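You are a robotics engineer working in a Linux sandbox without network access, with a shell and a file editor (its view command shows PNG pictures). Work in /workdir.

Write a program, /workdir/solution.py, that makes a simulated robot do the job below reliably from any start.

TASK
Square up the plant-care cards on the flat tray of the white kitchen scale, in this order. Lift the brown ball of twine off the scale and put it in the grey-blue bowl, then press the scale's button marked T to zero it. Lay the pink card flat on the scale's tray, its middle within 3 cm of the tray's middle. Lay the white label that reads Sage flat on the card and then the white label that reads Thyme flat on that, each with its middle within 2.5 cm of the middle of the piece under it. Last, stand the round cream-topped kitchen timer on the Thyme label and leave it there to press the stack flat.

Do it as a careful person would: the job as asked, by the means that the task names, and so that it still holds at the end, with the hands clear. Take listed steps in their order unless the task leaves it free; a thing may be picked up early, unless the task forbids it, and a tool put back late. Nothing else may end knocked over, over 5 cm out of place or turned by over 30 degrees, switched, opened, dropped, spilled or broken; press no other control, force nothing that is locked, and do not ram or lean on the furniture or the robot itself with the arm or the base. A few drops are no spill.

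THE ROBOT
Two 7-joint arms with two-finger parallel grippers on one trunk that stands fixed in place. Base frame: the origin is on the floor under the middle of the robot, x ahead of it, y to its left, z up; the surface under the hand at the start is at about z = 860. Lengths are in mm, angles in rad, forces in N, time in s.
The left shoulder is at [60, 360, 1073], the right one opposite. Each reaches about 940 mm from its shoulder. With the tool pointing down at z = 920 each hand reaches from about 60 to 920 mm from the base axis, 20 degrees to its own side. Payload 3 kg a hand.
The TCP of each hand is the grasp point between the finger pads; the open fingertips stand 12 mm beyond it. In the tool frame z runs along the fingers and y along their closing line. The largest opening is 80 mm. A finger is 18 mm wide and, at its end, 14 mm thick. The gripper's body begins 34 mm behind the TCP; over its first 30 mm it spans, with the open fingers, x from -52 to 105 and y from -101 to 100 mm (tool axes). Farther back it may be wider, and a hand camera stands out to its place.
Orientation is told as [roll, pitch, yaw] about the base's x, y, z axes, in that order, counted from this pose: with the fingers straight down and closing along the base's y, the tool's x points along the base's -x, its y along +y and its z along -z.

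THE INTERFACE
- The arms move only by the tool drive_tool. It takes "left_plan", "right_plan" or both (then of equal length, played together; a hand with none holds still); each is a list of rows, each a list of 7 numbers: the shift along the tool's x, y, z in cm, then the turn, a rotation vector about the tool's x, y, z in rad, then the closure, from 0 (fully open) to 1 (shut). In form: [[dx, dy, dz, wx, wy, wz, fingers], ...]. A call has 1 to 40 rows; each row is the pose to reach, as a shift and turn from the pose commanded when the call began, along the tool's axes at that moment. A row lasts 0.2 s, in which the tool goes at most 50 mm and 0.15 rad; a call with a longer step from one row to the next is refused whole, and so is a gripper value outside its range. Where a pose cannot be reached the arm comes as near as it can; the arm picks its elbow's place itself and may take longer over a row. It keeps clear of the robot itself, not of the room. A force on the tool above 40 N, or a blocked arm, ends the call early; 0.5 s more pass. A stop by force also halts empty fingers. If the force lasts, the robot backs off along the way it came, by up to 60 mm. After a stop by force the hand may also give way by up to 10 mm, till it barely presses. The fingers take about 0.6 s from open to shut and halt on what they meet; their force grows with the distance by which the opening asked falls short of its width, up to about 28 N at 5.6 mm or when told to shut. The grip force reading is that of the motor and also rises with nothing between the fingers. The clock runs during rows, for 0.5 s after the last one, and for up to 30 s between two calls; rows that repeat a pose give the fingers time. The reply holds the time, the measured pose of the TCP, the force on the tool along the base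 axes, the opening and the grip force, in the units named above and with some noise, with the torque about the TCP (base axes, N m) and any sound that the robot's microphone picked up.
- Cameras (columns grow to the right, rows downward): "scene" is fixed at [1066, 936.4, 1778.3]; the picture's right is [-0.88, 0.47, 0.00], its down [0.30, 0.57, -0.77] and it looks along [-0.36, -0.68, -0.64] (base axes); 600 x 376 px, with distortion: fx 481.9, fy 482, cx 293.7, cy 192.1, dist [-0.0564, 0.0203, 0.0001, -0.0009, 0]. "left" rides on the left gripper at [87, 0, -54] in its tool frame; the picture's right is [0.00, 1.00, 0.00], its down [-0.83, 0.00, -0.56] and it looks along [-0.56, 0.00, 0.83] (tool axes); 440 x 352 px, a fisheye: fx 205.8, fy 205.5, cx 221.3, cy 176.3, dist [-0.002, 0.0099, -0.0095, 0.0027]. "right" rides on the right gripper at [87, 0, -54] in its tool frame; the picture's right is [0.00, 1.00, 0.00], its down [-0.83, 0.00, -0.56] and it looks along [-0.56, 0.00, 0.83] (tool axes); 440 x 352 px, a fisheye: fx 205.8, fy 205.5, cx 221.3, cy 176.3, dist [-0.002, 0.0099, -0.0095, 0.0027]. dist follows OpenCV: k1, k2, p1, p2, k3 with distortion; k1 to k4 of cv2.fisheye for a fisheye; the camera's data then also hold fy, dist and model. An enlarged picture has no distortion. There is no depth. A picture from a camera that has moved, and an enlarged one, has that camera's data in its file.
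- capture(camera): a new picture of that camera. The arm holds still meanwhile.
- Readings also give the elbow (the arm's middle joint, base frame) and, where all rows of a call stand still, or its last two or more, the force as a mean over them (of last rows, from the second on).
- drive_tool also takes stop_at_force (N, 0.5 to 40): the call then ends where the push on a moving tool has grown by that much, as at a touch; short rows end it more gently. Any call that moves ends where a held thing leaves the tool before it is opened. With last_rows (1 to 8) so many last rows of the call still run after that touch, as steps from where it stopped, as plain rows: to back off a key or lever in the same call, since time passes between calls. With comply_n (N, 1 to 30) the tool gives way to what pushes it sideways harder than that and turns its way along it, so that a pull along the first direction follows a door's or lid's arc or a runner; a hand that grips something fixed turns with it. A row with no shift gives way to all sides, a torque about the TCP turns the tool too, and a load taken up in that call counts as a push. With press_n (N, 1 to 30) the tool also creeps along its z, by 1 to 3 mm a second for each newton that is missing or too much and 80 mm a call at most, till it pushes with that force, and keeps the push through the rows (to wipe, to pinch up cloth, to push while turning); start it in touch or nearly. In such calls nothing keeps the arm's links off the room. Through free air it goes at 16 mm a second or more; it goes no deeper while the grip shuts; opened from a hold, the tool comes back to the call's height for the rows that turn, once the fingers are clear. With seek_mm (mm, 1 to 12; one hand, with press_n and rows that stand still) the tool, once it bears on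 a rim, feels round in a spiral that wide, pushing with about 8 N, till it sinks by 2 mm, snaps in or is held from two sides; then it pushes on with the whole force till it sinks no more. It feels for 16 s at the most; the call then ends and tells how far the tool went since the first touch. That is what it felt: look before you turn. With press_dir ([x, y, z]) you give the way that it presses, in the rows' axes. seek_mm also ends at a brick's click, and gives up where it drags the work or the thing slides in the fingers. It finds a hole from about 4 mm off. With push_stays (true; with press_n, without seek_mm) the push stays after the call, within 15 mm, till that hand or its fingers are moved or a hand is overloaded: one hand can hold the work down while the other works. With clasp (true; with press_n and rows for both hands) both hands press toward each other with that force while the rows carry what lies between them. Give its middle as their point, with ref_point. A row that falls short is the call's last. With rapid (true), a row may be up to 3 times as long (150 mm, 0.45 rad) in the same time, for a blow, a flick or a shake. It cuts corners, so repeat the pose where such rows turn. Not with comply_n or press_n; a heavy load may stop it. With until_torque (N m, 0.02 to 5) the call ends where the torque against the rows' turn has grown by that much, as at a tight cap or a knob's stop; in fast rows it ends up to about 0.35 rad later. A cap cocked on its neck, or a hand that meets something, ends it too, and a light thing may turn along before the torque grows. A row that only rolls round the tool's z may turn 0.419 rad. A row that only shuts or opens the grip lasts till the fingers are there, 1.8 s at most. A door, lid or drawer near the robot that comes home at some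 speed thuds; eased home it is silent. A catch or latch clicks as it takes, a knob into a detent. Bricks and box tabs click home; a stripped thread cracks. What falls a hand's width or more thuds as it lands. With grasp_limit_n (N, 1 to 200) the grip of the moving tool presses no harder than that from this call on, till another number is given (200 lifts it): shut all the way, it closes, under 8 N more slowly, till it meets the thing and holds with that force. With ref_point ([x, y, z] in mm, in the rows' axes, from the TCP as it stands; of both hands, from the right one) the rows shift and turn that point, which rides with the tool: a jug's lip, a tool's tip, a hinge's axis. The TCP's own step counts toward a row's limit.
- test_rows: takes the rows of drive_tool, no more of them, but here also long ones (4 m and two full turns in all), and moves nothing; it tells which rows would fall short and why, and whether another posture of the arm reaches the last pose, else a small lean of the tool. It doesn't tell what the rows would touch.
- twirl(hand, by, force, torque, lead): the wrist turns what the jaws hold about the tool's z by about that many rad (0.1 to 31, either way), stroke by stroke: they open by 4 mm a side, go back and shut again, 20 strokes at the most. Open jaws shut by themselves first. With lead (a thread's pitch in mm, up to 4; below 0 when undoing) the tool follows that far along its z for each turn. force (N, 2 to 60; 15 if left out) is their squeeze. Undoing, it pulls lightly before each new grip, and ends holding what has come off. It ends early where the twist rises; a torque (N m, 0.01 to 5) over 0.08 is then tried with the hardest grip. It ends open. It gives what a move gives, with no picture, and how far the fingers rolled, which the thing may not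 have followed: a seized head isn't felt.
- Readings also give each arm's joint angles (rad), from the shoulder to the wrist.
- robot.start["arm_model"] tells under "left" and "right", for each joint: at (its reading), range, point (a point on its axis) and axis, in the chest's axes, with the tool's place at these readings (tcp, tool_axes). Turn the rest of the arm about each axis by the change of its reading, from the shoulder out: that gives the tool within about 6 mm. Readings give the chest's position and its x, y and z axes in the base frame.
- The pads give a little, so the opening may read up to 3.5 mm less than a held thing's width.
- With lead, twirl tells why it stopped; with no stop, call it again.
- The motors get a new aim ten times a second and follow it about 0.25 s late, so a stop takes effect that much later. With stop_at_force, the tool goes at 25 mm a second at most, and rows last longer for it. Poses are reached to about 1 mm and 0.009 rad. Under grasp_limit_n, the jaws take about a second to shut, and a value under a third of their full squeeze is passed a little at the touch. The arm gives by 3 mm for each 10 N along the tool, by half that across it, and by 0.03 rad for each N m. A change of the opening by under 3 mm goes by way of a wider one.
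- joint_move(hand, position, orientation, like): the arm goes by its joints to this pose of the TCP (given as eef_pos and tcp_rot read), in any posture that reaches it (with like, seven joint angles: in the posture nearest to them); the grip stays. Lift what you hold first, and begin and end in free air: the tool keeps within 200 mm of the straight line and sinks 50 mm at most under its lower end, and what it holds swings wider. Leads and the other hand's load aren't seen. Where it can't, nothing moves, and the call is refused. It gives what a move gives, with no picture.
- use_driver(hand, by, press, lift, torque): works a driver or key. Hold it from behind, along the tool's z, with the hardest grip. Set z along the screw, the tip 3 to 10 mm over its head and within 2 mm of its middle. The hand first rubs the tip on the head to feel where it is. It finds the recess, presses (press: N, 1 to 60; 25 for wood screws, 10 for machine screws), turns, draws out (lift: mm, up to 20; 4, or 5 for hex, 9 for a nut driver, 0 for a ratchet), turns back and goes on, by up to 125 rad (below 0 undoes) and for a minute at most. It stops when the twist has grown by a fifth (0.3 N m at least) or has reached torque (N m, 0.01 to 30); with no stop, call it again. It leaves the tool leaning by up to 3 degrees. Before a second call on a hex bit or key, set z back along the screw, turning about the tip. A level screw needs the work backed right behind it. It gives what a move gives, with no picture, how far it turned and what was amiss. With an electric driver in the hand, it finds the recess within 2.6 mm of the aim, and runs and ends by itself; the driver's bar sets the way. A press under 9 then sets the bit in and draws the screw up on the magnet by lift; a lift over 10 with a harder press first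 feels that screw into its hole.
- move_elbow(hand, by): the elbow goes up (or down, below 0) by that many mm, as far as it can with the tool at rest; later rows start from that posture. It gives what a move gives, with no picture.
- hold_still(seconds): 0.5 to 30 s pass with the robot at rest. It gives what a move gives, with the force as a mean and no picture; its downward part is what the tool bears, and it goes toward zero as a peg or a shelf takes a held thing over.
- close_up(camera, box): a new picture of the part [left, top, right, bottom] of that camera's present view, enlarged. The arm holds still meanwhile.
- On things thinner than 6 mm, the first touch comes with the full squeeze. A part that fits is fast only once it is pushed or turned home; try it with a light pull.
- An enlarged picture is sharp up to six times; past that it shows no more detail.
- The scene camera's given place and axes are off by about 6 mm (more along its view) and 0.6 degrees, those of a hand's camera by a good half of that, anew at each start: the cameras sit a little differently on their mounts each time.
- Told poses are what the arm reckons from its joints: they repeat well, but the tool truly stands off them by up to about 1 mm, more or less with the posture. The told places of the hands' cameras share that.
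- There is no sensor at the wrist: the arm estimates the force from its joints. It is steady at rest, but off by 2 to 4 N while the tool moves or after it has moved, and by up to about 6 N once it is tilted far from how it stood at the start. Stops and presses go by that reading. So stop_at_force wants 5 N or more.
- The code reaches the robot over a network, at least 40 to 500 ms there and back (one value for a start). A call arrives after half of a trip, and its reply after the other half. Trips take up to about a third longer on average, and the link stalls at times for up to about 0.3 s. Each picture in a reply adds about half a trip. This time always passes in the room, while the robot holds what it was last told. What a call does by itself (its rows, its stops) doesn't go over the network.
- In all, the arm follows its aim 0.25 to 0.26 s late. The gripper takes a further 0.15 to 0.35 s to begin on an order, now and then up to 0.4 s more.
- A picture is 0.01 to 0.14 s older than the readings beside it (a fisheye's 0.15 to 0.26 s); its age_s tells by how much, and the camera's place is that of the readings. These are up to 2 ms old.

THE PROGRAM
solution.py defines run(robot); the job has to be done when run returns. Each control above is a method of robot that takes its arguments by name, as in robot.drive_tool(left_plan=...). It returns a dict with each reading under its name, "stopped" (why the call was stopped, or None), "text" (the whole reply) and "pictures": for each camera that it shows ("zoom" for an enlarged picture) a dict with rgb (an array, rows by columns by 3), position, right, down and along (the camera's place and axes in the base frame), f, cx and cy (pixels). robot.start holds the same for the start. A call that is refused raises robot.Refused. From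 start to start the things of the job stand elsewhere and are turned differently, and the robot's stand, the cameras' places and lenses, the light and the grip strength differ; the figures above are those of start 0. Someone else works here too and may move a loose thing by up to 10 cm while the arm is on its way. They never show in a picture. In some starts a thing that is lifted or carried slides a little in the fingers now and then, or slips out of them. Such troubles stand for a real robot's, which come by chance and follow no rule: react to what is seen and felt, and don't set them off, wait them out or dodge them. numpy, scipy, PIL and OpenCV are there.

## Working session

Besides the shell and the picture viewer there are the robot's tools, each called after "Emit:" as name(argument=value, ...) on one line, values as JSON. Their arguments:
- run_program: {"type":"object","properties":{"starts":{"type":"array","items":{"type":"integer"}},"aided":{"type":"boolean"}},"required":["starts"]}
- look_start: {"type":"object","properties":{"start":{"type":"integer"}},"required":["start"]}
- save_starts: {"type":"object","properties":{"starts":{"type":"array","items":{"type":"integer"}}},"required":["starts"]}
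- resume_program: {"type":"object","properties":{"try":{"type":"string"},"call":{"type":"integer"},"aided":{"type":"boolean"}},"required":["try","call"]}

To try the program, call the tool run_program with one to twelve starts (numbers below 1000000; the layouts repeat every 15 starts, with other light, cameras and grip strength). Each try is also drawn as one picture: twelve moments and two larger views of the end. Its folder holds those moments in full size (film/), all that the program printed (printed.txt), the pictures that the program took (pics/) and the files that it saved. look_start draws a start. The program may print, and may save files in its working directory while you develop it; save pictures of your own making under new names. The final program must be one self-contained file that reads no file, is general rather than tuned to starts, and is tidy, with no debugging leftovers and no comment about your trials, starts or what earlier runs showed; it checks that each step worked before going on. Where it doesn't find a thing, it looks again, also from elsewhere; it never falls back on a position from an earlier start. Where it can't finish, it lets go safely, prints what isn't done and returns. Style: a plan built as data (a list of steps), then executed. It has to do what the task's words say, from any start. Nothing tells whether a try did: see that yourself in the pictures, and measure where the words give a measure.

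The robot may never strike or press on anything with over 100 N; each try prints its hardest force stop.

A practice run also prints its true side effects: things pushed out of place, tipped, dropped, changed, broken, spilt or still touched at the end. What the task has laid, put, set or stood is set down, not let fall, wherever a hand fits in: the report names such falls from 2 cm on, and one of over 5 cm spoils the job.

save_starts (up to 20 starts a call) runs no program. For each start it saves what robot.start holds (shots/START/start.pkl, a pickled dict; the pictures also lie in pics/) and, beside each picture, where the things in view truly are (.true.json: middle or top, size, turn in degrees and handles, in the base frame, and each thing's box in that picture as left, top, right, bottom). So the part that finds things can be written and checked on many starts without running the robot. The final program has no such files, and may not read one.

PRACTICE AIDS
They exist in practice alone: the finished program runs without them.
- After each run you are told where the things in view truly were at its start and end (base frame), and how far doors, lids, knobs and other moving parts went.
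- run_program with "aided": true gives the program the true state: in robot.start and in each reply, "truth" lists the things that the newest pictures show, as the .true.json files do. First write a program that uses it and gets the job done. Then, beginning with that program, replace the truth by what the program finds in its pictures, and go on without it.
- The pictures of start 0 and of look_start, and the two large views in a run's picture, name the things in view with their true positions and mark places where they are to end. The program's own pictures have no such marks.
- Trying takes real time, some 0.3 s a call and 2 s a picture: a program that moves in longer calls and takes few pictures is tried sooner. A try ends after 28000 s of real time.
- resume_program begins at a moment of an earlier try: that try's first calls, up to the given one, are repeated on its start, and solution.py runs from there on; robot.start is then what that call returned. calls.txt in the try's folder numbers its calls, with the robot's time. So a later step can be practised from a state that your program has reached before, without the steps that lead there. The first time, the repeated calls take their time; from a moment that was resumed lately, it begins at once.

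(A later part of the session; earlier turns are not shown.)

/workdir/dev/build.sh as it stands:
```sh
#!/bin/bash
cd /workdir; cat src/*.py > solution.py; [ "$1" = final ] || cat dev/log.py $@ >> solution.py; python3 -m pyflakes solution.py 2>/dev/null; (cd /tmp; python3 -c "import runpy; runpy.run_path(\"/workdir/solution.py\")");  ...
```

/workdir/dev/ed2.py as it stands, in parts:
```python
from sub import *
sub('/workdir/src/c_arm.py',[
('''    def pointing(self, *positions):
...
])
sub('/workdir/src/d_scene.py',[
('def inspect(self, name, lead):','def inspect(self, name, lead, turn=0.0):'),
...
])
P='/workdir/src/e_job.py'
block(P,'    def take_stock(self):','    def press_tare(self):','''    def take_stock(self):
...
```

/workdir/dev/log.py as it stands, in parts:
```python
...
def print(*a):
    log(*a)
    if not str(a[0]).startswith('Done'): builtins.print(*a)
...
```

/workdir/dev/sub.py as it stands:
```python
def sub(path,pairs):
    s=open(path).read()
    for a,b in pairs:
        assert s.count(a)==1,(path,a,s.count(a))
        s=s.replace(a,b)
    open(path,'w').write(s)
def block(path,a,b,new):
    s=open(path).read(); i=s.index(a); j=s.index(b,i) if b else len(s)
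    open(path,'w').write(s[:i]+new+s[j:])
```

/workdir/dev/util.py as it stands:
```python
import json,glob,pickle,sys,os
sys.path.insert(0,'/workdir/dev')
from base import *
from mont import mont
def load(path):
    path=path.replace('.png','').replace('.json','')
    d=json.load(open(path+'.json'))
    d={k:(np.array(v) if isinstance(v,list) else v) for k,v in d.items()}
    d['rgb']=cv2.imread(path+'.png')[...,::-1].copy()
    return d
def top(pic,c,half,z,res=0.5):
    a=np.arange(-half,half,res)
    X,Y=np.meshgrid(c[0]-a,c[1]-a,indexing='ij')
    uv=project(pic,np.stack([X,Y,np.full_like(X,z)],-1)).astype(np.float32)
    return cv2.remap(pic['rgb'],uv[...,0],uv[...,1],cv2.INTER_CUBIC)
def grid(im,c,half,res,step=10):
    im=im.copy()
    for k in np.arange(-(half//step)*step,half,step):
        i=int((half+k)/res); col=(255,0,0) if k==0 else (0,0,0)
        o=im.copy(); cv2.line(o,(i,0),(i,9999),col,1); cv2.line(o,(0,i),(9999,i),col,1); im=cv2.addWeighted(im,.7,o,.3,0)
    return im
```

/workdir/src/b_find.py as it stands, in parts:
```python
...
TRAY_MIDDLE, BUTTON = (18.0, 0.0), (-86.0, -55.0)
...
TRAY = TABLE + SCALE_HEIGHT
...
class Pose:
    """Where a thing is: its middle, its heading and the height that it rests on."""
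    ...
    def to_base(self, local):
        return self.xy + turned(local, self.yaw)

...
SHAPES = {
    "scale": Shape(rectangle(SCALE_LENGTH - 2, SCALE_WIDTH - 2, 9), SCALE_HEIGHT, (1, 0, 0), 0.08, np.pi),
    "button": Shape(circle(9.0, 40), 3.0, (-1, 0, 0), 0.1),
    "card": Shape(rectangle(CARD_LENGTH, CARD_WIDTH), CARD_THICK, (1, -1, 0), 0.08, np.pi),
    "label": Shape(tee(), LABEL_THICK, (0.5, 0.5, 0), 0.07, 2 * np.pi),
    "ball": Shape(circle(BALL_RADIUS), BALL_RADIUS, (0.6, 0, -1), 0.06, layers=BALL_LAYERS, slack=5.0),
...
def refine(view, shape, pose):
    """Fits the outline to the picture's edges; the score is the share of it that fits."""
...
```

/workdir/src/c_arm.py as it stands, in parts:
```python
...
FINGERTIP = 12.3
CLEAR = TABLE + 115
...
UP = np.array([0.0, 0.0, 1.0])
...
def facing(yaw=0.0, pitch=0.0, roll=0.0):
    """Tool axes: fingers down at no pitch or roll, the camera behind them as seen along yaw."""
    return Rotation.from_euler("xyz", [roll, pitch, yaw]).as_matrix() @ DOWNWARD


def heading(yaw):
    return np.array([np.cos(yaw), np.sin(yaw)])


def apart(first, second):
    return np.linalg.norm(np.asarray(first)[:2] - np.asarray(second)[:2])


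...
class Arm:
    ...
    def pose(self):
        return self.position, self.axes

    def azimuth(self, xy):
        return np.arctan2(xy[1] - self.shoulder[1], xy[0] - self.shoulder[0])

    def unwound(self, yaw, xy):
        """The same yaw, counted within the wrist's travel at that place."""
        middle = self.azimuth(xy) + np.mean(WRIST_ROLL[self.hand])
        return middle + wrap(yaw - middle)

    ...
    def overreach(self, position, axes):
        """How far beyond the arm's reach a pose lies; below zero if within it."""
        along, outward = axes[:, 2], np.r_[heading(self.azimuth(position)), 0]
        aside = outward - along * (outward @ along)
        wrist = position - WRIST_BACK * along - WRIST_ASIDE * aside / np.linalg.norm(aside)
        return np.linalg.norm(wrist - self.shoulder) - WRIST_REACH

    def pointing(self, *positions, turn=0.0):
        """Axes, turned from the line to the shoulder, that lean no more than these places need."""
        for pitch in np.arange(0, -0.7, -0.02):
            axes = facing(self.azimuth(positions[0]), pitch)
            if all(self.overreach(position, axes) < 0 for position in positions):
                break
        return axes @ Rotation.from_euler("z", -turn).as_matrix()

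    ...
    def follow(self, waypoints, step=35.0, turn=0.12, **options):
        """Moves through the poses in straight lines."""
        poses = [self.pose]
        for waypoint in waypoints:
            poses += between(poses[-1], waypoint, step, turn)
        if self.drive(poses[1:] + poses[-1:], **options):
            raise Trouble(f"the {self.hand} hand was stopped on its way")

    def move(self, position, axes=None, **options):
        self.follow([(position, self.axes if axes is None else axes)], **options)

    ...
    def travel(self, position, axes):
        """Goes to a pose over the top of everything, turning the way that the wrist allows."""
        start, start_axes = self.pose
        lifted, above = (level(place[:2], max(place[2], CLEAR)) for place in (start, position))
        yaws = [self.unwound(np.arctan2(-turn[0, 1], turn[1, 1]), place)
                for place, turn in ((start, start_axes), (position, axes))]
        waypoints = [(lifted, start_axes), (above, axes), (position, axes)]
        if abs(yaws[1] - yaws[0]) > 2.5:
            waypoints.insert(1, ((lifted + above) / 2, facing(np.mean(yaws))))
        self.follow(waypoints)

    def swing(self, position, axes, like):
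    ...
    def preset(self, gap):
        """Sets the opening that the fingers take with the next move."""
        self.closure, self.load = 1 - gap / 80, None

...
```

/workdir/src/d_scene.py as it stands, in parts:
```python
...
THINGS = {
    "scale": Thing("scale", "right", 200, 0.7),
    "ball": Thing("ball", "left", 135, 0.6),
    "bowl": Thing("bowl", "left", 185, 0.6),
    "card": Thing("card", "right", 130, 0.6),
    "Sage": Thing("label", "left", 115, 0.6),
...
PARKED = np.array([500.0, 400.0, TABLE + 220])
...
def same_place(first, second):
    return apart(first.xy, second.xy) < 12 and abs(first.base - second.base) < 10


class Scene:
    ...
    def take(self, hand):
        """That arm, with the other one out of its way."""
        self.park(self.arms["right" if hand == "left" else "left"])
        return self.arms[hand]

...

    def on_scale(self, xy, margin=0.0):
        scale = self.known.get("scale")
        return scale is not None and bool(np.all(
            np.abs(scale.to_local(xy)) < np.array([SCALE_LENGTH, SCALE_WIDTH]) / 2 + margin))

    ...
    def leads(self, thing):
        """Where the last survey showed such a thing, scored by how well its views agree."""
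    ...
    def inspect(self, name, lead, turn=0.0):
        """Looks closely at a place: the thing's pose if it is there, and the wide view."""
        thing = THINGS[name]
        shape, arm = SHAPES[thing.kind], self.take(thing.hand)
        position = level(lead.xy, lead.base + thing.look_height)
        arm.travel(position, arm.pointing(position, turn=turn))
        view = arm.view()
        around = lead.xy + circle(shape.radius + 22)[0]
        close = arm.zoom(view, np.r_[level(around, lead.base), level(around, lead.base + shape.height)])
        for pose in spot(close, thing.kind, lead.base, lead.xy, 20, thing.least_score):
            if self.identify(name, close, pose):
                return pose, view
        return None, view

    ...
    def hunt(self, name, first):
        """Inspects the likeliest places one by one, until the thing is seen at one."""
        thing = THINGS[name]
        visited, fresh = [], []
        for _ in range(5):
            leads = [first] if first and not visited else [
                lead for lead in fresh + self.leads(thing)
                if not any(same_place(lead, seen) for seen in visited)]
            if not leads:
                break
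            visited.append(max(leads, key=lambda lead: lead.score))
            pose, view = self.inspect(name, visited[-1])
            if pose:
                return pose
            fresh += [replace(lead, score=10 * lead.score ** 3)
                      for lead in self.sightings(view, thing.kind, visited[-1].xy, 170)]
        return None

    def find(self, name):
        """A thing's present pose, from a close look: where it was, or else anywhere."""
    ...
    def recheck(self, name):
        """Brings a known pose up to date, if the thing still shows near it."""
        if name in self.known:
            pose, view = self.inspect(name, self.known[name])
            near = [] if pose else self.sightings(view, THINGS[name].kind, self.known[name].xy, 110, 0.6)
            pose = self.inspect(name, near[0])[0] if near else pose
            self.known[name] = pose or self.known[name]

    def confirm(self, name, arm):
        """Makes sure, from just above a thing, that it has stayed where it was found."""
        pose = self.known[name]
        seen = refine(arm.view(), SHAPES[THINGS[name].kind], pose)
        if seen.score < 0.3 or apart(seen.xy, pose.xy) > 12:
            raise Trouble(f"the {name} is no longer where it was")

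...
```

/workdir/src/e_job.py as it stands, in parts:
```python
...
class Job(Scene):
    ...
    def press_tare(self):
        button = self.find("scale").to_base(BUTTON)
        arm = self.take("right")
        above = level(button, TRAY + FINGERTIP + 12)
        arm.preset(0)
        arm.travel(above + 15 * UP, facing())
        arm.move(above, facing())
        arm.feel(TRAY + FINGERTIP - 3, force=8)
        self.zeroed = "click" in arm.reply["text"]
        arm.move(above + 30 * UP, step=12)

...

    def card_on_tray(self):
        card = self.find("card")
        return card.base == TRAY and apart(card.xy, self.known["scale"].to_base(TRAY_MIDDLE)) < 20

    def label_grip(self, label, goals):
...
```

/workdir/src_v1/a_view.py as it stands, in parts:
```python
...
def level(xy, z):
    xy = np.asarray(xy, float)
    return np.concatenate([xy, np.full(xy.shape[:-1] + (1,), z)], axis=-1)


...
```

```bash
cd /workdir && ls runs/014_start42 | head; grep -n -E "card" runs/014_start42/log.txt | head -60
```

```text
calls.txt
film
film.png
log.txt
pics
printed.txt
solution.py
16:    inspect card lead (720.7,-177.6) yaw 0.3 base 860 s 11.00 -> (721.4,-177.2) yaw 0.1 base 860 s 1.00 t 124.4 cpu 0.1
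19:    inspect card lead (721.4,-177.2) yaw 0.1 base 860 s 1.00 -> (721.4,-177.0) yaw 0.2 base 860 s 1.00 t 134.5 cpu 0.1
22:    inspect card lead (663.9,-177.3) yaw 0.2 base 860 s 0.00 -> (659.6,-177.2) yaw 0.1 base 860 s 0.99 t 149.0 cpu 0.1
25:    inspect card lead (649.7,-177.2) yaw 0.1 base 860 s 0.00 -> (648.2,-177.9) yaw 0.7 base 860 s 1.00 t 162.8 cpu 0.2
27:    grip card gap 1.0 f 28.9 at [ 600.2 -161.   860.7] t 176.9 cpu 0.0
29:    inspect card lead (650.3,-3.9) yaw 0.7 base 878 s 0.00 -> (650.7,-3.7) yaw 0.7 base 878 s 1.00 t 195.2 cpu 0.1
32:    inspect card lead (690.5,-6.3) yaw 0.7 base 878 s 0.00 -> (689.9,-6.4) yaw 1.0 base 878 s 1.00 t 209.4 cpu 0.1
35:    inspect card lead (730.0,-9.0) yaw 1.0 base 878 s 0.00 -> (735.3,-8.2) yaw 2.5 base 878 s 1.00 t 225.1 cpu 0.2
38:    inspect card lead (744.1,-9.2) yaw 2.5 base 878 s 0.00 -> (745.6,-9.5) yaw 2.4 base 878 s 1.00 t 239.7 cpu 0.1
42:    inspect card lead (751.7,-10.1) yaw 2.4 base 878 s 0.00 -> None t 252.3 cpu 0.1
43:    inspect card lead (720.7,-177.6) yaw 0.3 base 860 s 11.00 -> None t 255.5 cpu 0.1
44:    inspect card lead (692.5,-13.5) yaw 2.3 base 878 s 0.71 -> None t 258.5 cpu 0.1
45:    inspect card lead (667.4,-178.0) yaw 0.3 base 860 s 0.62 -> None t 261.5 cpu 0.1
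48:    inspect card lead (748.9,-11.7) yaw 2.7 base 878 s 9.31 -> (750.0,-9.8) yaw 2.6 base 878 s 1.00 t 323.9 cpu 0.1
49:    inspect card lead (750.0,-9.8) yaw 2.6 base 878 s 1.00 -> (749.9,-10.1) yaw 2.6 base 878 s 1.00 t 325.6 cpu 0.1
50:Done: lay the card on the tray
58:Done: lay the Sage label on the card
```

```bash
cd /workdir && sed -n 28,52p runs/014_start42/log.txt | cut -c1-260; ls runs/014_start42/pics | wc -l; grep -n -E "t=?(24[0-9]|25[0-9])|24[0-9]\.|25[0-9]\." runs/014_start42/calls.txt | head -30; cat dev/mont.py; cat dev/lib.py
```

```text
    swing [548.1  13.2 995.5] [0.75, 0.27, -0.1, 1.91, 0.03, 0.96, 0.63] cpu 0.0
    inspect card lead (650.3,-3.9) yaw 0.7 base 878 s 0.00 -> (650.7,-3.7) yaw 0.7 base 878 s 1.00 t 195.2 cpu 0.1
    touch exp 893.4 at [654.5  -3.4 893.2] gap 29.9 t 202.7 cpu 0.0
    stroke (array([650.7,  -3.7]), array([707.6,  -7.5]), 878.0, np.float64(-0.06590880603075477), 0.3) F [ 0.2 -1.6 -0.6] cpu 0.0
    inspect card lead (690.5,-6.3) yaw 0.7 base 878 s 0.00 -> (689.9,-6.4) yaw 1.0 base 878 s 1.00 t 209.4 cpu 0.1
    touch exp 893.4 at [654.2  -3.9 893.6] gap 29.8 t 218.3 cpu 0.0
    stroke (array([650. ,  -3.8]), array([707.3,  -7.5]), 878.0, np.float64(-0.06496621135939559), 0.3) F [ 0.2 -0.5 -0.9] cpu 0.0
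    inspect card lead (730.0,-9.0) yaw 1.0 base 878 s 0.00 -> (735.3,-8.2) yaw 2.5 base 878 s 1.00 t 225.1 cpu 0.2
    touch exp 893.4 at [699.7  -4.4 893.5] gap 29.9 t 234.2 cpu 0.0
    stroke (array([695.6,  -3.6]), array([708.2,  -5.1]), 878.0, np.float64(-0.11441435136169144), 0.3) F [ 0.8 -0.4 -1. ] cpu 0.0
    inspect card lead (744.1,-9.2) yaw 2.5 base 878 s 0.00 -> (745.6,-9.5) yaw 2.4 base 878 s 1.00 t 239.7 cpu 0.1
    touch exp 893.4 at [709.1  -5.8 893.5] gap 29.9 t 248.7 cpu 0.0
    stroke (array([705.8,  -5.2]), array([714.5,  -6.1]), 878.0, np.float64(-0.10814991149813737), 0.3) F [ 2.  -0.2 -0.7] cpu 0.0
    drive right t 252.3 [716.5  -7.7 963.5] goal [ 751.7  -10.1 1008. ] ang 0.652 gap 29.9 F [ 2.1 -0.4  0.8]  []
    inspect card lead (751.7,-10.1) yaw 2.4 base 878 s 0.00 -> None t 252.3 cpu 0.1
    inspect card lead (720.7,-177.6) yaw 0.3 base 860 s 11.00 -> None t 255.5 cpu 0.1
    inspect card lead (692.5,-13.5) yaw 2.3 base 878 s 0.71 -> None t 258.5 cpu 0.1
    inspect card lead (667.4,-178.0) yaw 0.3 base 860 s 0.62 -> None t 261.5 cpu 0.1
    survey [array([ 3.4,  0.2, -2.7, -3.6,  7.4,  3.6]), array([-1. , -0.2, -0.6,  0.5, -1.5, -1.7])] cpu 0.1
    inspect scale lead (739.3,-10.8) yaw 0.1 base 860 s 0.92 -> (739.8,-10.3) yaw 0.1 base 860 s 0.92 t 306.6 cpu 0.4
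    inspect card lead (748.9,-11.7) yaw 2.7 base 878 s 9.31 -> (750.0,-9.8) yaw 2.6 base 878 s 1.00 t 323.9 cpu 0.1
    inspect card lead (750.0,-9.8) yaw 2.6 base 878 s 1.00 -> (749.9,-10.1) yaw 2.6 base 878 s 1.00 t 325.6 cpu 0.1
Done: lay the card on the tray
    inspect Sage lead (698.8,288.4) yaw 89.6 base 860 s 11.00 -> (698.8,288.8) yaw 89.9 base 860 s 1.00 t 352.7 cpu 0.2
    label_grip (Pose(xy=array([749.9, -10.1]), yaw=np.float64(3.1863067165381924), base=860.0, score=0.0), ((33.5, -21.0), 1.5707963267948966, 38.0)) cpu 0.0
180
131:131 242.6 s drive_tool
132:132 243.6 s drive_tool
133:133 244.6 s drive_tool
134:134 246.3 s drive_tool
135:135 248.7 s drive_tool
136:136 251.4 s drive_tool
137:137 252.3 s drive_tool
138:138 252.4 s capture
139:139 252.5 s close_up
140:140 255.5 s drive_tool
141:141 255.5 s capture
142:142 255.6 s close_up
143:143 258.5 s drive_tool
144:144 258.5 s capture
145:145 258.6 s close_up
import cv2, numpy as np, sys
def mont(files, out, cols=3, scale=1.0):
    ims=[cv2.imread(f) if isinstance(f,str) else f for f in files]
    ims=[cv2.resize(i,None,fx=scale,fy=scale,interpolation=cv2.INTER_CUBIC if scale>1 else cv2.INTER_AREA) for i in ims]
    h=max(i.shape[0] for i in ims); w=max(i.shape[1] for i in ims)
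    rows=(len(ims)+cols-1)//cols
    M=np.zeros((rows*h,cols*w,3),np.uint8)
    for k,i in enumerate(ims):
        M[k//cols*h:k//cols*h+i.shape[0],k%cols*w:k%cols*w+i.shape[1]]=i
    cv2.imwrite(out,M)
if __name__=='__main__':
    mont(sys.argv[4:],sys.argv[1],int(sys.argv[2]),float(sys.argv[3]))
from util import *
import time
for f in sorted(glob.glob('/workdir/src/*.py')): exec(open(f).read())
np.set_printoptions(precision=1,suppress=True,linewidth=220)
def layouts():
    out=[]
    for s in range(15):
        T={}
        for f in glob.glob(f'/workdir/shots/{s}/pics/*.true.json'):
            for t in json.load(open(f))['things']: T[t['name']]=np.array(t.get('centre',t.get('top'))[:2])
        out.append(T)
    return out
class Fake:
    start=pickle.load(open('/workdir/shots/0/start.pkl','rb'))
```

```bash
cd /workdir && sed -n 125,140p runs/014_start42/calls.txt; grep -n -B2 -A25 "def stroke" runs/014_start42/solution.py; grep -h -E "^ +drive .* \[\]$" runs/01[2-9]_*/log.txt | grep -E "F \[[^]]*\]  \[\]" | cut -c1-200 | head -40
```

```text
125 231.5 s drive_tool
126 234.2 s drive_tool
127 237.0 s drive_tool
128 239.7 s drive_tool
129 239.8 s capture
130 239.9 s close_up
131 242.6 s drive_tool
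132 243.6 s drive_tool
133 244.6 s drive_tool
134 246.3 s drive_tool
135 248.7 s drive_tool
136 251.4 s drive_tool
137 252.3 s drive_tool
138 252.4 s capture
139 252.5 s close_up
140 255.5 s drive_tool
893-        return self.zeroed
894-
895:    def stroke(self, start, end, base, yaw, pitch):
896-        """Slides the card along under two fingertips that press lightly on it."""
897-        arm, axes = self.take("right"), facing(yaw, pitch)
898-        height = base + CARD_THICK + FINGERTIP * np.cos(pitch) + 9 * np.sin(pitch)
899-        back = FINGERTIP * np.sin(pitch) * heading(yaw)
900-        arm.preset(30)
901-        arm.travel(level(start + back, height + 25), axes)
902-        arm.settle(level(start + back, height + 25), axes)
903-        arm.touch(height)
904-        height = arm.position[2]
905-        pressed = level(start + back, height - 2), axes
906-        slid = level(end + back, height - 2), axes
907-        poses = between(arm.pose, pressed, 1) + [pressed] + between(pressed, slid, 6) + [slid]
908-        arm.drive(poses + between(slid, (slid[0] + 20 * UP, axes), 7))
909-        if arm.reply["stopped"]:
910-            raise Trouble("the fingers stuck on the card")
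911-
912-    def overhang(self, card):
913-        corners = card.to_base([(CARD_LENGTH / 2, 0), (-CARD_LENGTH / 2, 0)])
914-        return -self.edge.to_local(corners)[:, 0].min()
915-
916-    def draw_card_to_edge(self):
917-        """Drags the card until its near end juts out over the table's edge."""
918-        self.find("timer")
919-        if self.edge is None:
920-            self.edge = self.table_edge((self.known["card"].xy[1] + self.known["scale"].xy[1]) / 2)
    drive right t 456.9 [ 873.3 -174.4  995. ] goal [ 871.6 -170.7  995. ] ang 0.011 gap 29.9 F [ 0.4  1.1 -1.9]  []
    drive left t 108.9 [ 498.3  398.4 1078. ] goal [ 500.  400. 1080.] ang 0.009 gap 80.0 F [-1.   1.6  3.2]  []
    drive left t 404.7 [740.  -60.4 982. ] goal [753.9 -60.7 993. ] ang 1.509 gap 22.4 F [ 0.1 -0.6 -0.9]  []
    drive right t 122.8 [ 652.8 -115.2  928.8] goal [ 652.6 -115.1  932.3] ang 0.002 gap 0.0 F [ 1.3 -1.1 -2.8]  []
    drive left t 354.1 [738.9 -59.9 980.6] goal [754.9 -60.8 993. ] ang 1.834 gap 22.4 F [ 2.5  0.3 -1. ]  []
    drive right t 252.3 [716.5  -7.7 963.5] goal [ 751.7  -10.1 1008. ] ang 0.652 gap 29.9 F [ 2.1 -0.4  0.8]  []
    drive right t 273.5 [ 682.  -347.1  917.6] goal [ 682.4 -346.9  920.6] ang 0.002 gap 30.0 F [-0.2  0.5  0.1]  []
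    drive right t 176.3 [ 652.3 -314.4  899.2] goal [ 653.8 -314.2  903.8] ang 0.007 gap 30.5 F [ 0.4  2.1 -1.4]  []
    drive right t 274.4 [ 652.  -317.4  900.4] goal [ 652.6 -317.4  903.7] ang 0.007 gap 30.5 F [-1.6  0.3  1.2]  []
    drive right t 369.7 [ 652.  -318.2  898.8] goal [ 653.9 -318.   903.7] ang 0.005 gap 30.5 F [-2.1  0.1  0.9]  []
    drive right t 546.8 [ 652.2 -321.1  899.4] goal [ 653.1 -320.8  903.6] ang 0.008 gap 30.5 F [-1.3  0.4 -1.1]  []
    drive right t 78.9 [ 651.9 -316.5  899.2] goal [ 653.8 -316.4  903.2] ang 0.004 gap 29.8 F [0.2 0.7 0.5]  []
    drive right t 181.2 [ 652.8 -319.2  898.9] goal [ 654.1 -319.3  903.1] ang 0.003 gap 29.8 F [-0.1 -0.3  0.5]  []
    drive right t 278.9 [ 652.1 -319.8  899.3] goal [ 653.7 -319.4  903.3] ang 0.003 gap 29.8 F [-0.3 -1.2 -0.4]  []
    drive right t 371.0 [ 652.6 -317.9  898.8] goal [ 654.2 -318.   903.3] ang 0.004 gap 29.8 F [-0.8  1.3  1.1]  []
    drive right t 543.4 [ 651.8 -321.2  899.3] goal [ 653.5 -321.2  903.1] ang 0.003 gap 29.8 F [-1.1  0.8  0. ]  []
    drive left t 118.7 [658.9  81.7 905.2] goal [658.4  82.2 902. ] ang 0.003 gap 71.2 F [ 0.1 -2.2  8.7]  []
    drive left t 125.7 [794.4 154.7 977.5] goal [795.8 153.2 980.2] ang 0.005 gap 71.2 F [ 1.7 -0.9 -0.4]  []
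    drive right t 255.1 [ 961.4 -274.7 1003.6] goal [1007.5 -308.8  995. ] ang 0.106 gap 14.0 F [-0.3  1.6 -0.3]  []
    drive right t 263.2 [868.9 -33.6 994.6] goal [993.6 138.5 995. ] ang 0.337 gap 14.0 F [-0.9  0.4 -1.9]  []
    drive right t 265.5 [870.1 -32.9 995.7] goal [1010.7   92.4  995. ] ang 0.313 gap 14.0 F [-0.6  0.3 -1.8]  []
    drive right t 330.9 [ 831.3    5.  1030.5] goal [1010.7   84.8  995. ] ang 0.374 gap 14.0 F [-1.   0.8 -0.2]  []
    drive right t 333.4 [ 832.1    5.9 1029.9] goal [993.1 138.  995. ] ang 0.373 gap 14.0 F [-0.9  0.3  0. ]  []
    drive right t 347.2 [ 973.6 -291.7  994.5] goal [ 981. -289.  995.] ang 0.012 gap 14.0 F [-1.5  0.8  0.1]  []
    drive left t 159.1 [ 794.2  -98.6 1031.4] goal [1048.4 -522.6  995. ] ang 0.459 gap 0.0 F [ 1.6  0.6 -0.6]  []
    drive left t 161.4 [ 789.8 -110.7 1030.6] goal [ 677.7 -515.4  995. ] ang 0.618 gap 0.0 F [ 0.1 -0.3  1. ]  []
    drive left t 163.4 [ 788.1 -114.2 1030.6] goal [ 750.4 -537.2  995. ] ang 0.574 gap 0.0 F [1.2 0.1 1.6]  []
    drive left t 177.6 [ 720.7 -121.9 1010.7] goal [1048.4 -522.6  995. ] ang 0.575 gap 0.0 F [0.1 1.5 1.2]  []
    drive left t 179.7 [ 718.8 -128.5 1011.1] goal [ 677.7 -515.4  995. ] ang 0.644 gap 0.0 F [-0.8 -0.3  1.6]  []
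    drive left t 181.8 [ 717.7 -132.8 1010.8] goal [ 750.4 -537.2  995. ] ang 0.612 gap 0.0 F [0.5 0.4 0.6]  []
    drive left t 185.3 [ 609.4 -327.2  999.9] goal [ 533.4 -444.8  995. ] ang 0.235 gap 0.0 F [20.3 16.9 -2.6]  []
    drive right t 225.1 [ 567.8 -254.  1155. ] goal [ 580. -260. 1150.] ang 0.058 gap 80.1 F [-0.2 -0.6  0.2]  []
    drive left t 257.1 [ 776.1 -137.1 1029.6] goal [ 978.9 -524.9  995. ] ang 0.425 gap 0.0 F [0.5 0.6 0.4]  []
    drive left t 259.4 [ 776.5 -137.8 1030.4] goal [ 907.1 -517.7  995. ] ang 0.451 gap 0.0 F [ 0.7 -0.2  0.9]  []
    drive left t 265.6 [ 551.2 -274.4  993.4] goal [ 550.3 -410.2  995. ] ang 0.572 gap 0.0 F [-0.6  4.7 -2.6]  []
    drive left t 268.7 [ 512.4 -140.3  997.3] goal [ 515.9 -140.4  995. ] ang 0.016 gap 0.0 F [ 0.  -0.1  1. ]  []
    drive left t 331.5 [ 795.2  -99.2 1033.1] goal [1047.5 -522.9  995. ] ang 0.446 gap 0.0 F [ 0.1 -0.6  0.7]  []
    drive left t 333.6 [ 791.  -108.7 1032.2] goal [ 674.6 -518.2  995. ] ang 0.619 gap 0.0 F [1.  0.7 0. ]  []
    drive left t 335.7 [ 788.7 -118.2 1031.2] goal [ 749.  -537.3  995. ] ang 0.561 gap 0.0 F [-0.2  0.7  1.9]  []
    drive left t 338.1 [ 768.  -159.4 1027.2] goal [ 603.6 -520.6  995. ] ang 0.584 gap 0.0 F [-1.2  1.1 -0.1]  []
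```

```bash
cd /workdir && grep -l -E "ang 1.509|ang 1.834" runs/*/log.txt; for f in $(grep -l -E "ang 1.509|ang 1.834" runs/*/log.txt); do grep -B3 -A4 -E "ang 1.509|ang 1.834" $f | cut -c1-220; done; cat > solution.py <<'EOF'
def run(robot):
    print(robot.start["text"])
    print(robot.start.get("stopped"))
EOF
```

```text
runs/013_start23/log.txt
runs/014_start38/log.txt
    grip Thyme label gap 11.4 f 10.1 at [757.9 434.4 872.8] t 371.3 cpu 0.0
    label_way [([757.1, 434.4, 908.3]), ([642.5, 434.4, 908.3]), ([642.5, 434.4, 908.3]), ([642.5, 138. , 908.3]), ([642.5, 138. , 908.3]), ([733.9, -61.7, 908.3])] cpu 0.0
    touch exp 893.3 at [734.3 -62.5 893.5] gap 11.4 t 396.5 cpu 0.0
    drive left t 404.7 [740.  -60.4 982. ] goal [753.9 -60.7 993. ] ang 1.509 gap 22.4 F [ 0.1 -0.6 -0.9]  []
    inspect Thyme lead (753.9,-60.7) yaw -357.1 base 878 s 0.00 -> (754.5,-61.1) yaw 3.0 base 878 s 0.61 t 404.7 cpu 0.2
Done: lay the Thyme label on the Sage label
    inspect timer lead (770.3,-210.4) yaw 0.0 base 860 s 1.00 -> (770.4,-210.3) yaw 0.0 base 860 s 1.00 t 414.6 cpu 0.1
    grip timer gap 61.1 f 36.7 at [ 771.1 -210.   894.5] t 423.6 cpu 0.0
    grip Thyme label gap 11.3 f 11.0 at [757.1 433.6 872.6] t 323.1 cpu 0.0
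    label_way [([756.6, 433.7, 908.3]), ([643. , 433.7, 908.3]), ([643. , 433.7, 908.3]), ([643. , 138.5, 908.3]), ([643. , 138.5, 908.3]), ([734.9, -60.8, 908.3])] cpu 0.0
    touch exp 893.3 at [735.  -61.5 892.9] gap 11.3 t 347.3 cpu 0.0
    drive left t 354.1 [738.9 -59.9 980.6] goal [754.9 -60.8 993. ] ang 1.834 gap 22.4 F [ 2.5  0.3 -1. ]  []
    inspect Thyme lead (754.9,-60.8) yaw -360.0 base 878 s 0.00 -> (754.5,-63.6) yaw -0.5 base 878 s 0.73 t 354.1 cpu 0.2
Done: lay the Thyme label on the Sage label
    inspect timer lead (771.5,-209.4) yaw 0.0 base 860 s 0.73 -> (771.5,-209.4) yaw 0.0 base 860 s 0.73 t 363.4 cpu 0.0
    confirm (771.5,-209.4) yaw 0.0 base 860 s 0.73 -> (772.6,-209.4) yaw 0.0 base 860 s 0.58
```

Emit:
resume_program(try="014_start42", call=137)

```text
start 42: the program ran to its end; ended at 252 s after 0 calls; force stops 0; side effects: none; picture: runs/020_start42/film.png
truly, at the start (base frame, mm): ball of twine middle [760.0, -10.0, 913.0], turned -90.0 degrees; soaking bowl middle [840.0, 180.0, 890.0], turned -90.0 degrees; kitchen scale tare button middle [654.0, -65.0, 879.0], slid to -0.0 (shut 0.0, open 2.0); index card middle [721.0, -177.0, 861.0], turned 0.0 degrees; kitchen scale pan top [758.0, -10.0, 878.0], turned -90.0 degrees; sage plant label middle [699.0, 289.0, 861.0], turned 0.0 degrees; thyme plant label middle [768.0, 379.0, 861.0], turned 0.0 degrees; kitchen timer middle [872.0, -172.0, 877.0], turned 135.0 degrees; kitchen scale middle [740.0, -10.0, 869.0], turned -90.0 degrees; dial middle [872.0, -172.0, 908.0], turned to 0.0 degrees (shut 0.0, open 355.0)
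truly, at the end (base frame, mm): ball of twine middle [831.0, 183.0, 899.0], turned -75.0 degrees; soaking bowl middle [840.0, 180.0, 890.0], turned -90.0 degrees; kitchen scale tare button middle [654.0, -65.0, 879.0], slid to -0.0 (shut 0.0, open 2.0); index card middle [750.0, -10.0, 879.0], turned 2.0 degrees; kitchen scale pan top [758.0, -10.0, 878.0], turned -90.0 degrees; sage plant label middle [699.0, 289.0, 861.0], turned 0.0 degrees; thyme plant label middle [768.0, 379.0, 861.0], turned 0.0 degrees; kitchen timer middle [872.0, -172.0, 877.0], turned 135.0 degrees; kitchen scale middle [740.0, -10.0, 869.0], turned -90.0 degrees; dial middle [872.0, -172.0, 908.0], turned to 0.0 degrees (shut 0.0, open 355.0); mini pumpkin middle [1010.0, -140.0, 893.0], turned -27.0 degrees; mini pumpkin middle [961.0, -310.0, 893.0], turned -166.0 degrees; mini pumpkin middle [1080.0, -259.0, 892.0], turned -125.0 degrees
truly, parts that move: kitchen scale tare button slides from 0 (shut) to 2 (open) mm: -0 at the start, -0 to 1.5 on the way, -0 at the end; dial turns from 0 (shut) to 355 (open) degrees: 0 at the start, 0 to 0 on the way, 0 at the end; wire vine sprig turns from 0 (shut) to 80 (open) degrees: 0 at the start, 0 to 0 on the way, 0 at the end; wire vine sprig turns from 0 (shut) to 80 (open) degrees: 0 at the start, 0 to 0 on the way, 0 at the end; wire vine sprig turns from 0 (shut) to 80 (open) degrees: 0 at the start, 0 to 0 on the way, 0 at the end; wire vine sprig turns from 0 (shut) to 80 (open) degrees: 0 at the start, 0 to 0 on the way, 0 at the end; wire vine sprig turns from 0 (shut) to 80 (open) degrees: 0 at the start, 0 to 0 on the way, 0 at the end; wire vine sprig turns from 0 (shut) to 80 (open) degrees: 0 at the start, 0 to 0 on the way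, 0 at the end
t: 252.3
left_eef_pos: [500.1, 398.7, 1079.4]
left_tcp_rot: [-0.005, 0.0, 0.004]
left_wrist_force: [-0.8, -0.5, 1.4]
left_ft_torque: [0.23, -0.02, 0.0]
left_finger_gap: 80.0
left_finger_force: 0.0
left_joint angles: [-0.005, -0.325, -0.08, 2.396, -0.024, 1.07, -0.065]
left_elbow: [36.8, 366.0, 1399.0]
right_eef_pos: [716.6, -7.3, 963.6]
right_tcp_rot: [0.003, 0.3, -0.112]
right_wrist_force: [2.1, -0.4, 0.8]
right_ft_torque: [0.02, 0.21, 0.11]
right_finger_gap: 29.9
right_finger_force: 0.1
right_joint angles: [0.456, 1.143, -0.033, 0.501, 0.192, 1.752, 0.559]
right_elbow: [349.9, -221.1, 1129.1]
right hand out of reach, approached as far as the arm can: row 2 (row 2: the arm is stretched; short by 11.0 mm and 0.0 rad)
right joints allow a turn about the tool's z of: [1.571, -4.363]
chest position: [0.1, 0.1, 1073.1]
chest axes: [[1.0, 0.0, 0.0], [0.0, 1.0, 0.0], [0.0, 0.0, 1.0]]
None
```

```bash
cd /workdir
cat > dev/ed3.py <<'EOF'
from sub import *
sub('/workdir/src/c_arm.py', [
('''    def pointing(self, *positions, turn=0.0):''',
'''    def within_reach(self, position, axes):
        """That place, drawn toward the shoulder as far as the arm needs it to be."""
        outward = np.r_[heading(self.azimuth(position)), 0]
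        return position - max(0, self.overreach(position, axes)) * outward

    def pointing(self, *positions, turn=0.0):'''),
('''        lifted, above = (level(place[:2], max(place[2], CLEAR)) for place in (start, position))
        yaws = [self.unwound(np.arctan2(-turn[0, 1], turn[1, 1]), place)
                for place, turn in ((start, start_axes), (position, axes))]
        waypoints = [(lifted, start_axes), (above, axes), (position, axes)]
        if abs(yaws[1] - yaws[0]) > 2.5:
            waypoints.insert(1, ((lifted + above) / 2, facing(np.mean(yaws))))
        self.follow(waypoints)
''',
'''        ends = (start, start_axes), (position, axes)
        way = [(level(place[:2], max(place[2], CLEAR)), turn) for place, turn in ends]
        yaws = [self.unwound(np.arctan2(-turn[0, 1], turn[1, 1]), place) for place, turn in ends]
        if abs(yaws[1] - yaws[0]) > 2.5:
            way.insert(1, ((way[0][0] + way[1][0]) / 2, facing(np.mean(yaws))))
        self.follow([(self.within_reach(*pose), pose[1]) for pose in way] + [(position, axes)])
'''),
('''        start, start_axes = self.pose
        ends = (start, start_axes), (position, axes)
''', '''        ends = self.pose, (position, axes)
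'''),
])
sub('/workdir/src/d_scene.py', [
('''    def on_scale(self, xy, margin=0.0):''',
'''    def can_visit(self, hand, xy):
        """Whether that hand gets to a place and stays well away from the other, parked one."""
        arm = self.arms[hand]
        return apart(xy, arm.shoulder) < 930 and apart(xy, PARKED * [1, -arm.side, 1]) > 210

    def on_scale(self, xy, margin=0.0):'''),
('''                lead for lead in fresh + self.leads(thing)
                if not any(same_place(lead, seen) for seen in visited)]
''', '''                lead for lead in fresh + self.leads(thing) if self.can_visit(thing.hand, lead.xy)
                and not any(same_place(lead, seen) for seen in visited)]
'''),
('''        arm.travel(position, arm.pointing(position, turn=turn))
        view = arm.view()
''', '''        axes = arm.pointing(position, turn=turn)
        arm.travel(arm.within_reach(position, axes), axes)
        view = arm.view()
'''),
])
sub('/workdir/src/e_job.py', [
('''        arm.travel(above + 15 * UP, facing())
        arm.move(above, facing())
''', '''        arm.travel(above + 15 * UP, facing())
        self.confirm("scale", arm)
        arm.move(above, facing())
'''),
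('''    def card_on_tray(self):
        card = self.find("card")
''', '''    def card_on_tray(self):
        self.recheck("scale")
        card = self.find("card")
'''),
])
EOF
cd dev && python3 ed3.py && cd .. && dev/build.sh && sed -n '/def travel/,/def swing/p' src/c_arm.py
```

```text
1226 solution.py
    def travel(self, position, axes):
        """Goes to a pose over the top of everything, turning the way that the wrist allows."""
        ends = self.pose, (position, axes)
        way = [(level(place[:2], max(place[2], CLEAR)), turn) for place, turn in ends]
        yaws = [self.unwound(np.arctan2(-turn[0, 1], turn[1, 1]), place) for place, turn in ends]
        if abs(yaws[1] - yaws[0]) > 2.5:
            way.insert(1, ((way[0][0] + way[1][0]) / 2, facing(np.mean(yaws))))
        self.follow([(self.within_reach(*pose), pose[1]) for pose in way] + [(position, axes)])

    def swing(self, position, axes, like):
```

```bash
cd /workdir && cat > dev/ed4.py <<'EOF'
from sub import *
sub('/workdir/src/d_scene.py', [
('''        pose = self.known[name]
        seen = refine(arm.view(), SHAPES[THINGS[name].kind], pose)
''', '''        pose = self.known[name]
        seen = refine(arm.view(), SHAPES[name], pose)
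'''),
('from just above a thing, that', 'from just above a round thing, that'),
])
sub('/workdir/src/e_job.py', [
('''        button = self.find("scale").to_base(BUTTON)
        arm = self.take("right")
        above = level(button, TRAY + FINGERTIP + 12)
        arm.preset(0)
        arm.travel(above + 15 * UP, facing())
        self.confirm("scale", arm)
''', '''        button = self.known["button"] = Pose(self.find("scale").to_base(BUTTON), base=TRAY)
        arm = self.take("right")
        above = level(button.xy, TRAY + FINGERTIP + 12)
        arm.preset(0)
        arm.travel(above + 25 * UP, facing())
        self.confirm("button", arm)
'''),
])
EOF
cd dev && python3 ed4.py && cd .. && dev/build.sh
```

```text
1226 solution.py
```

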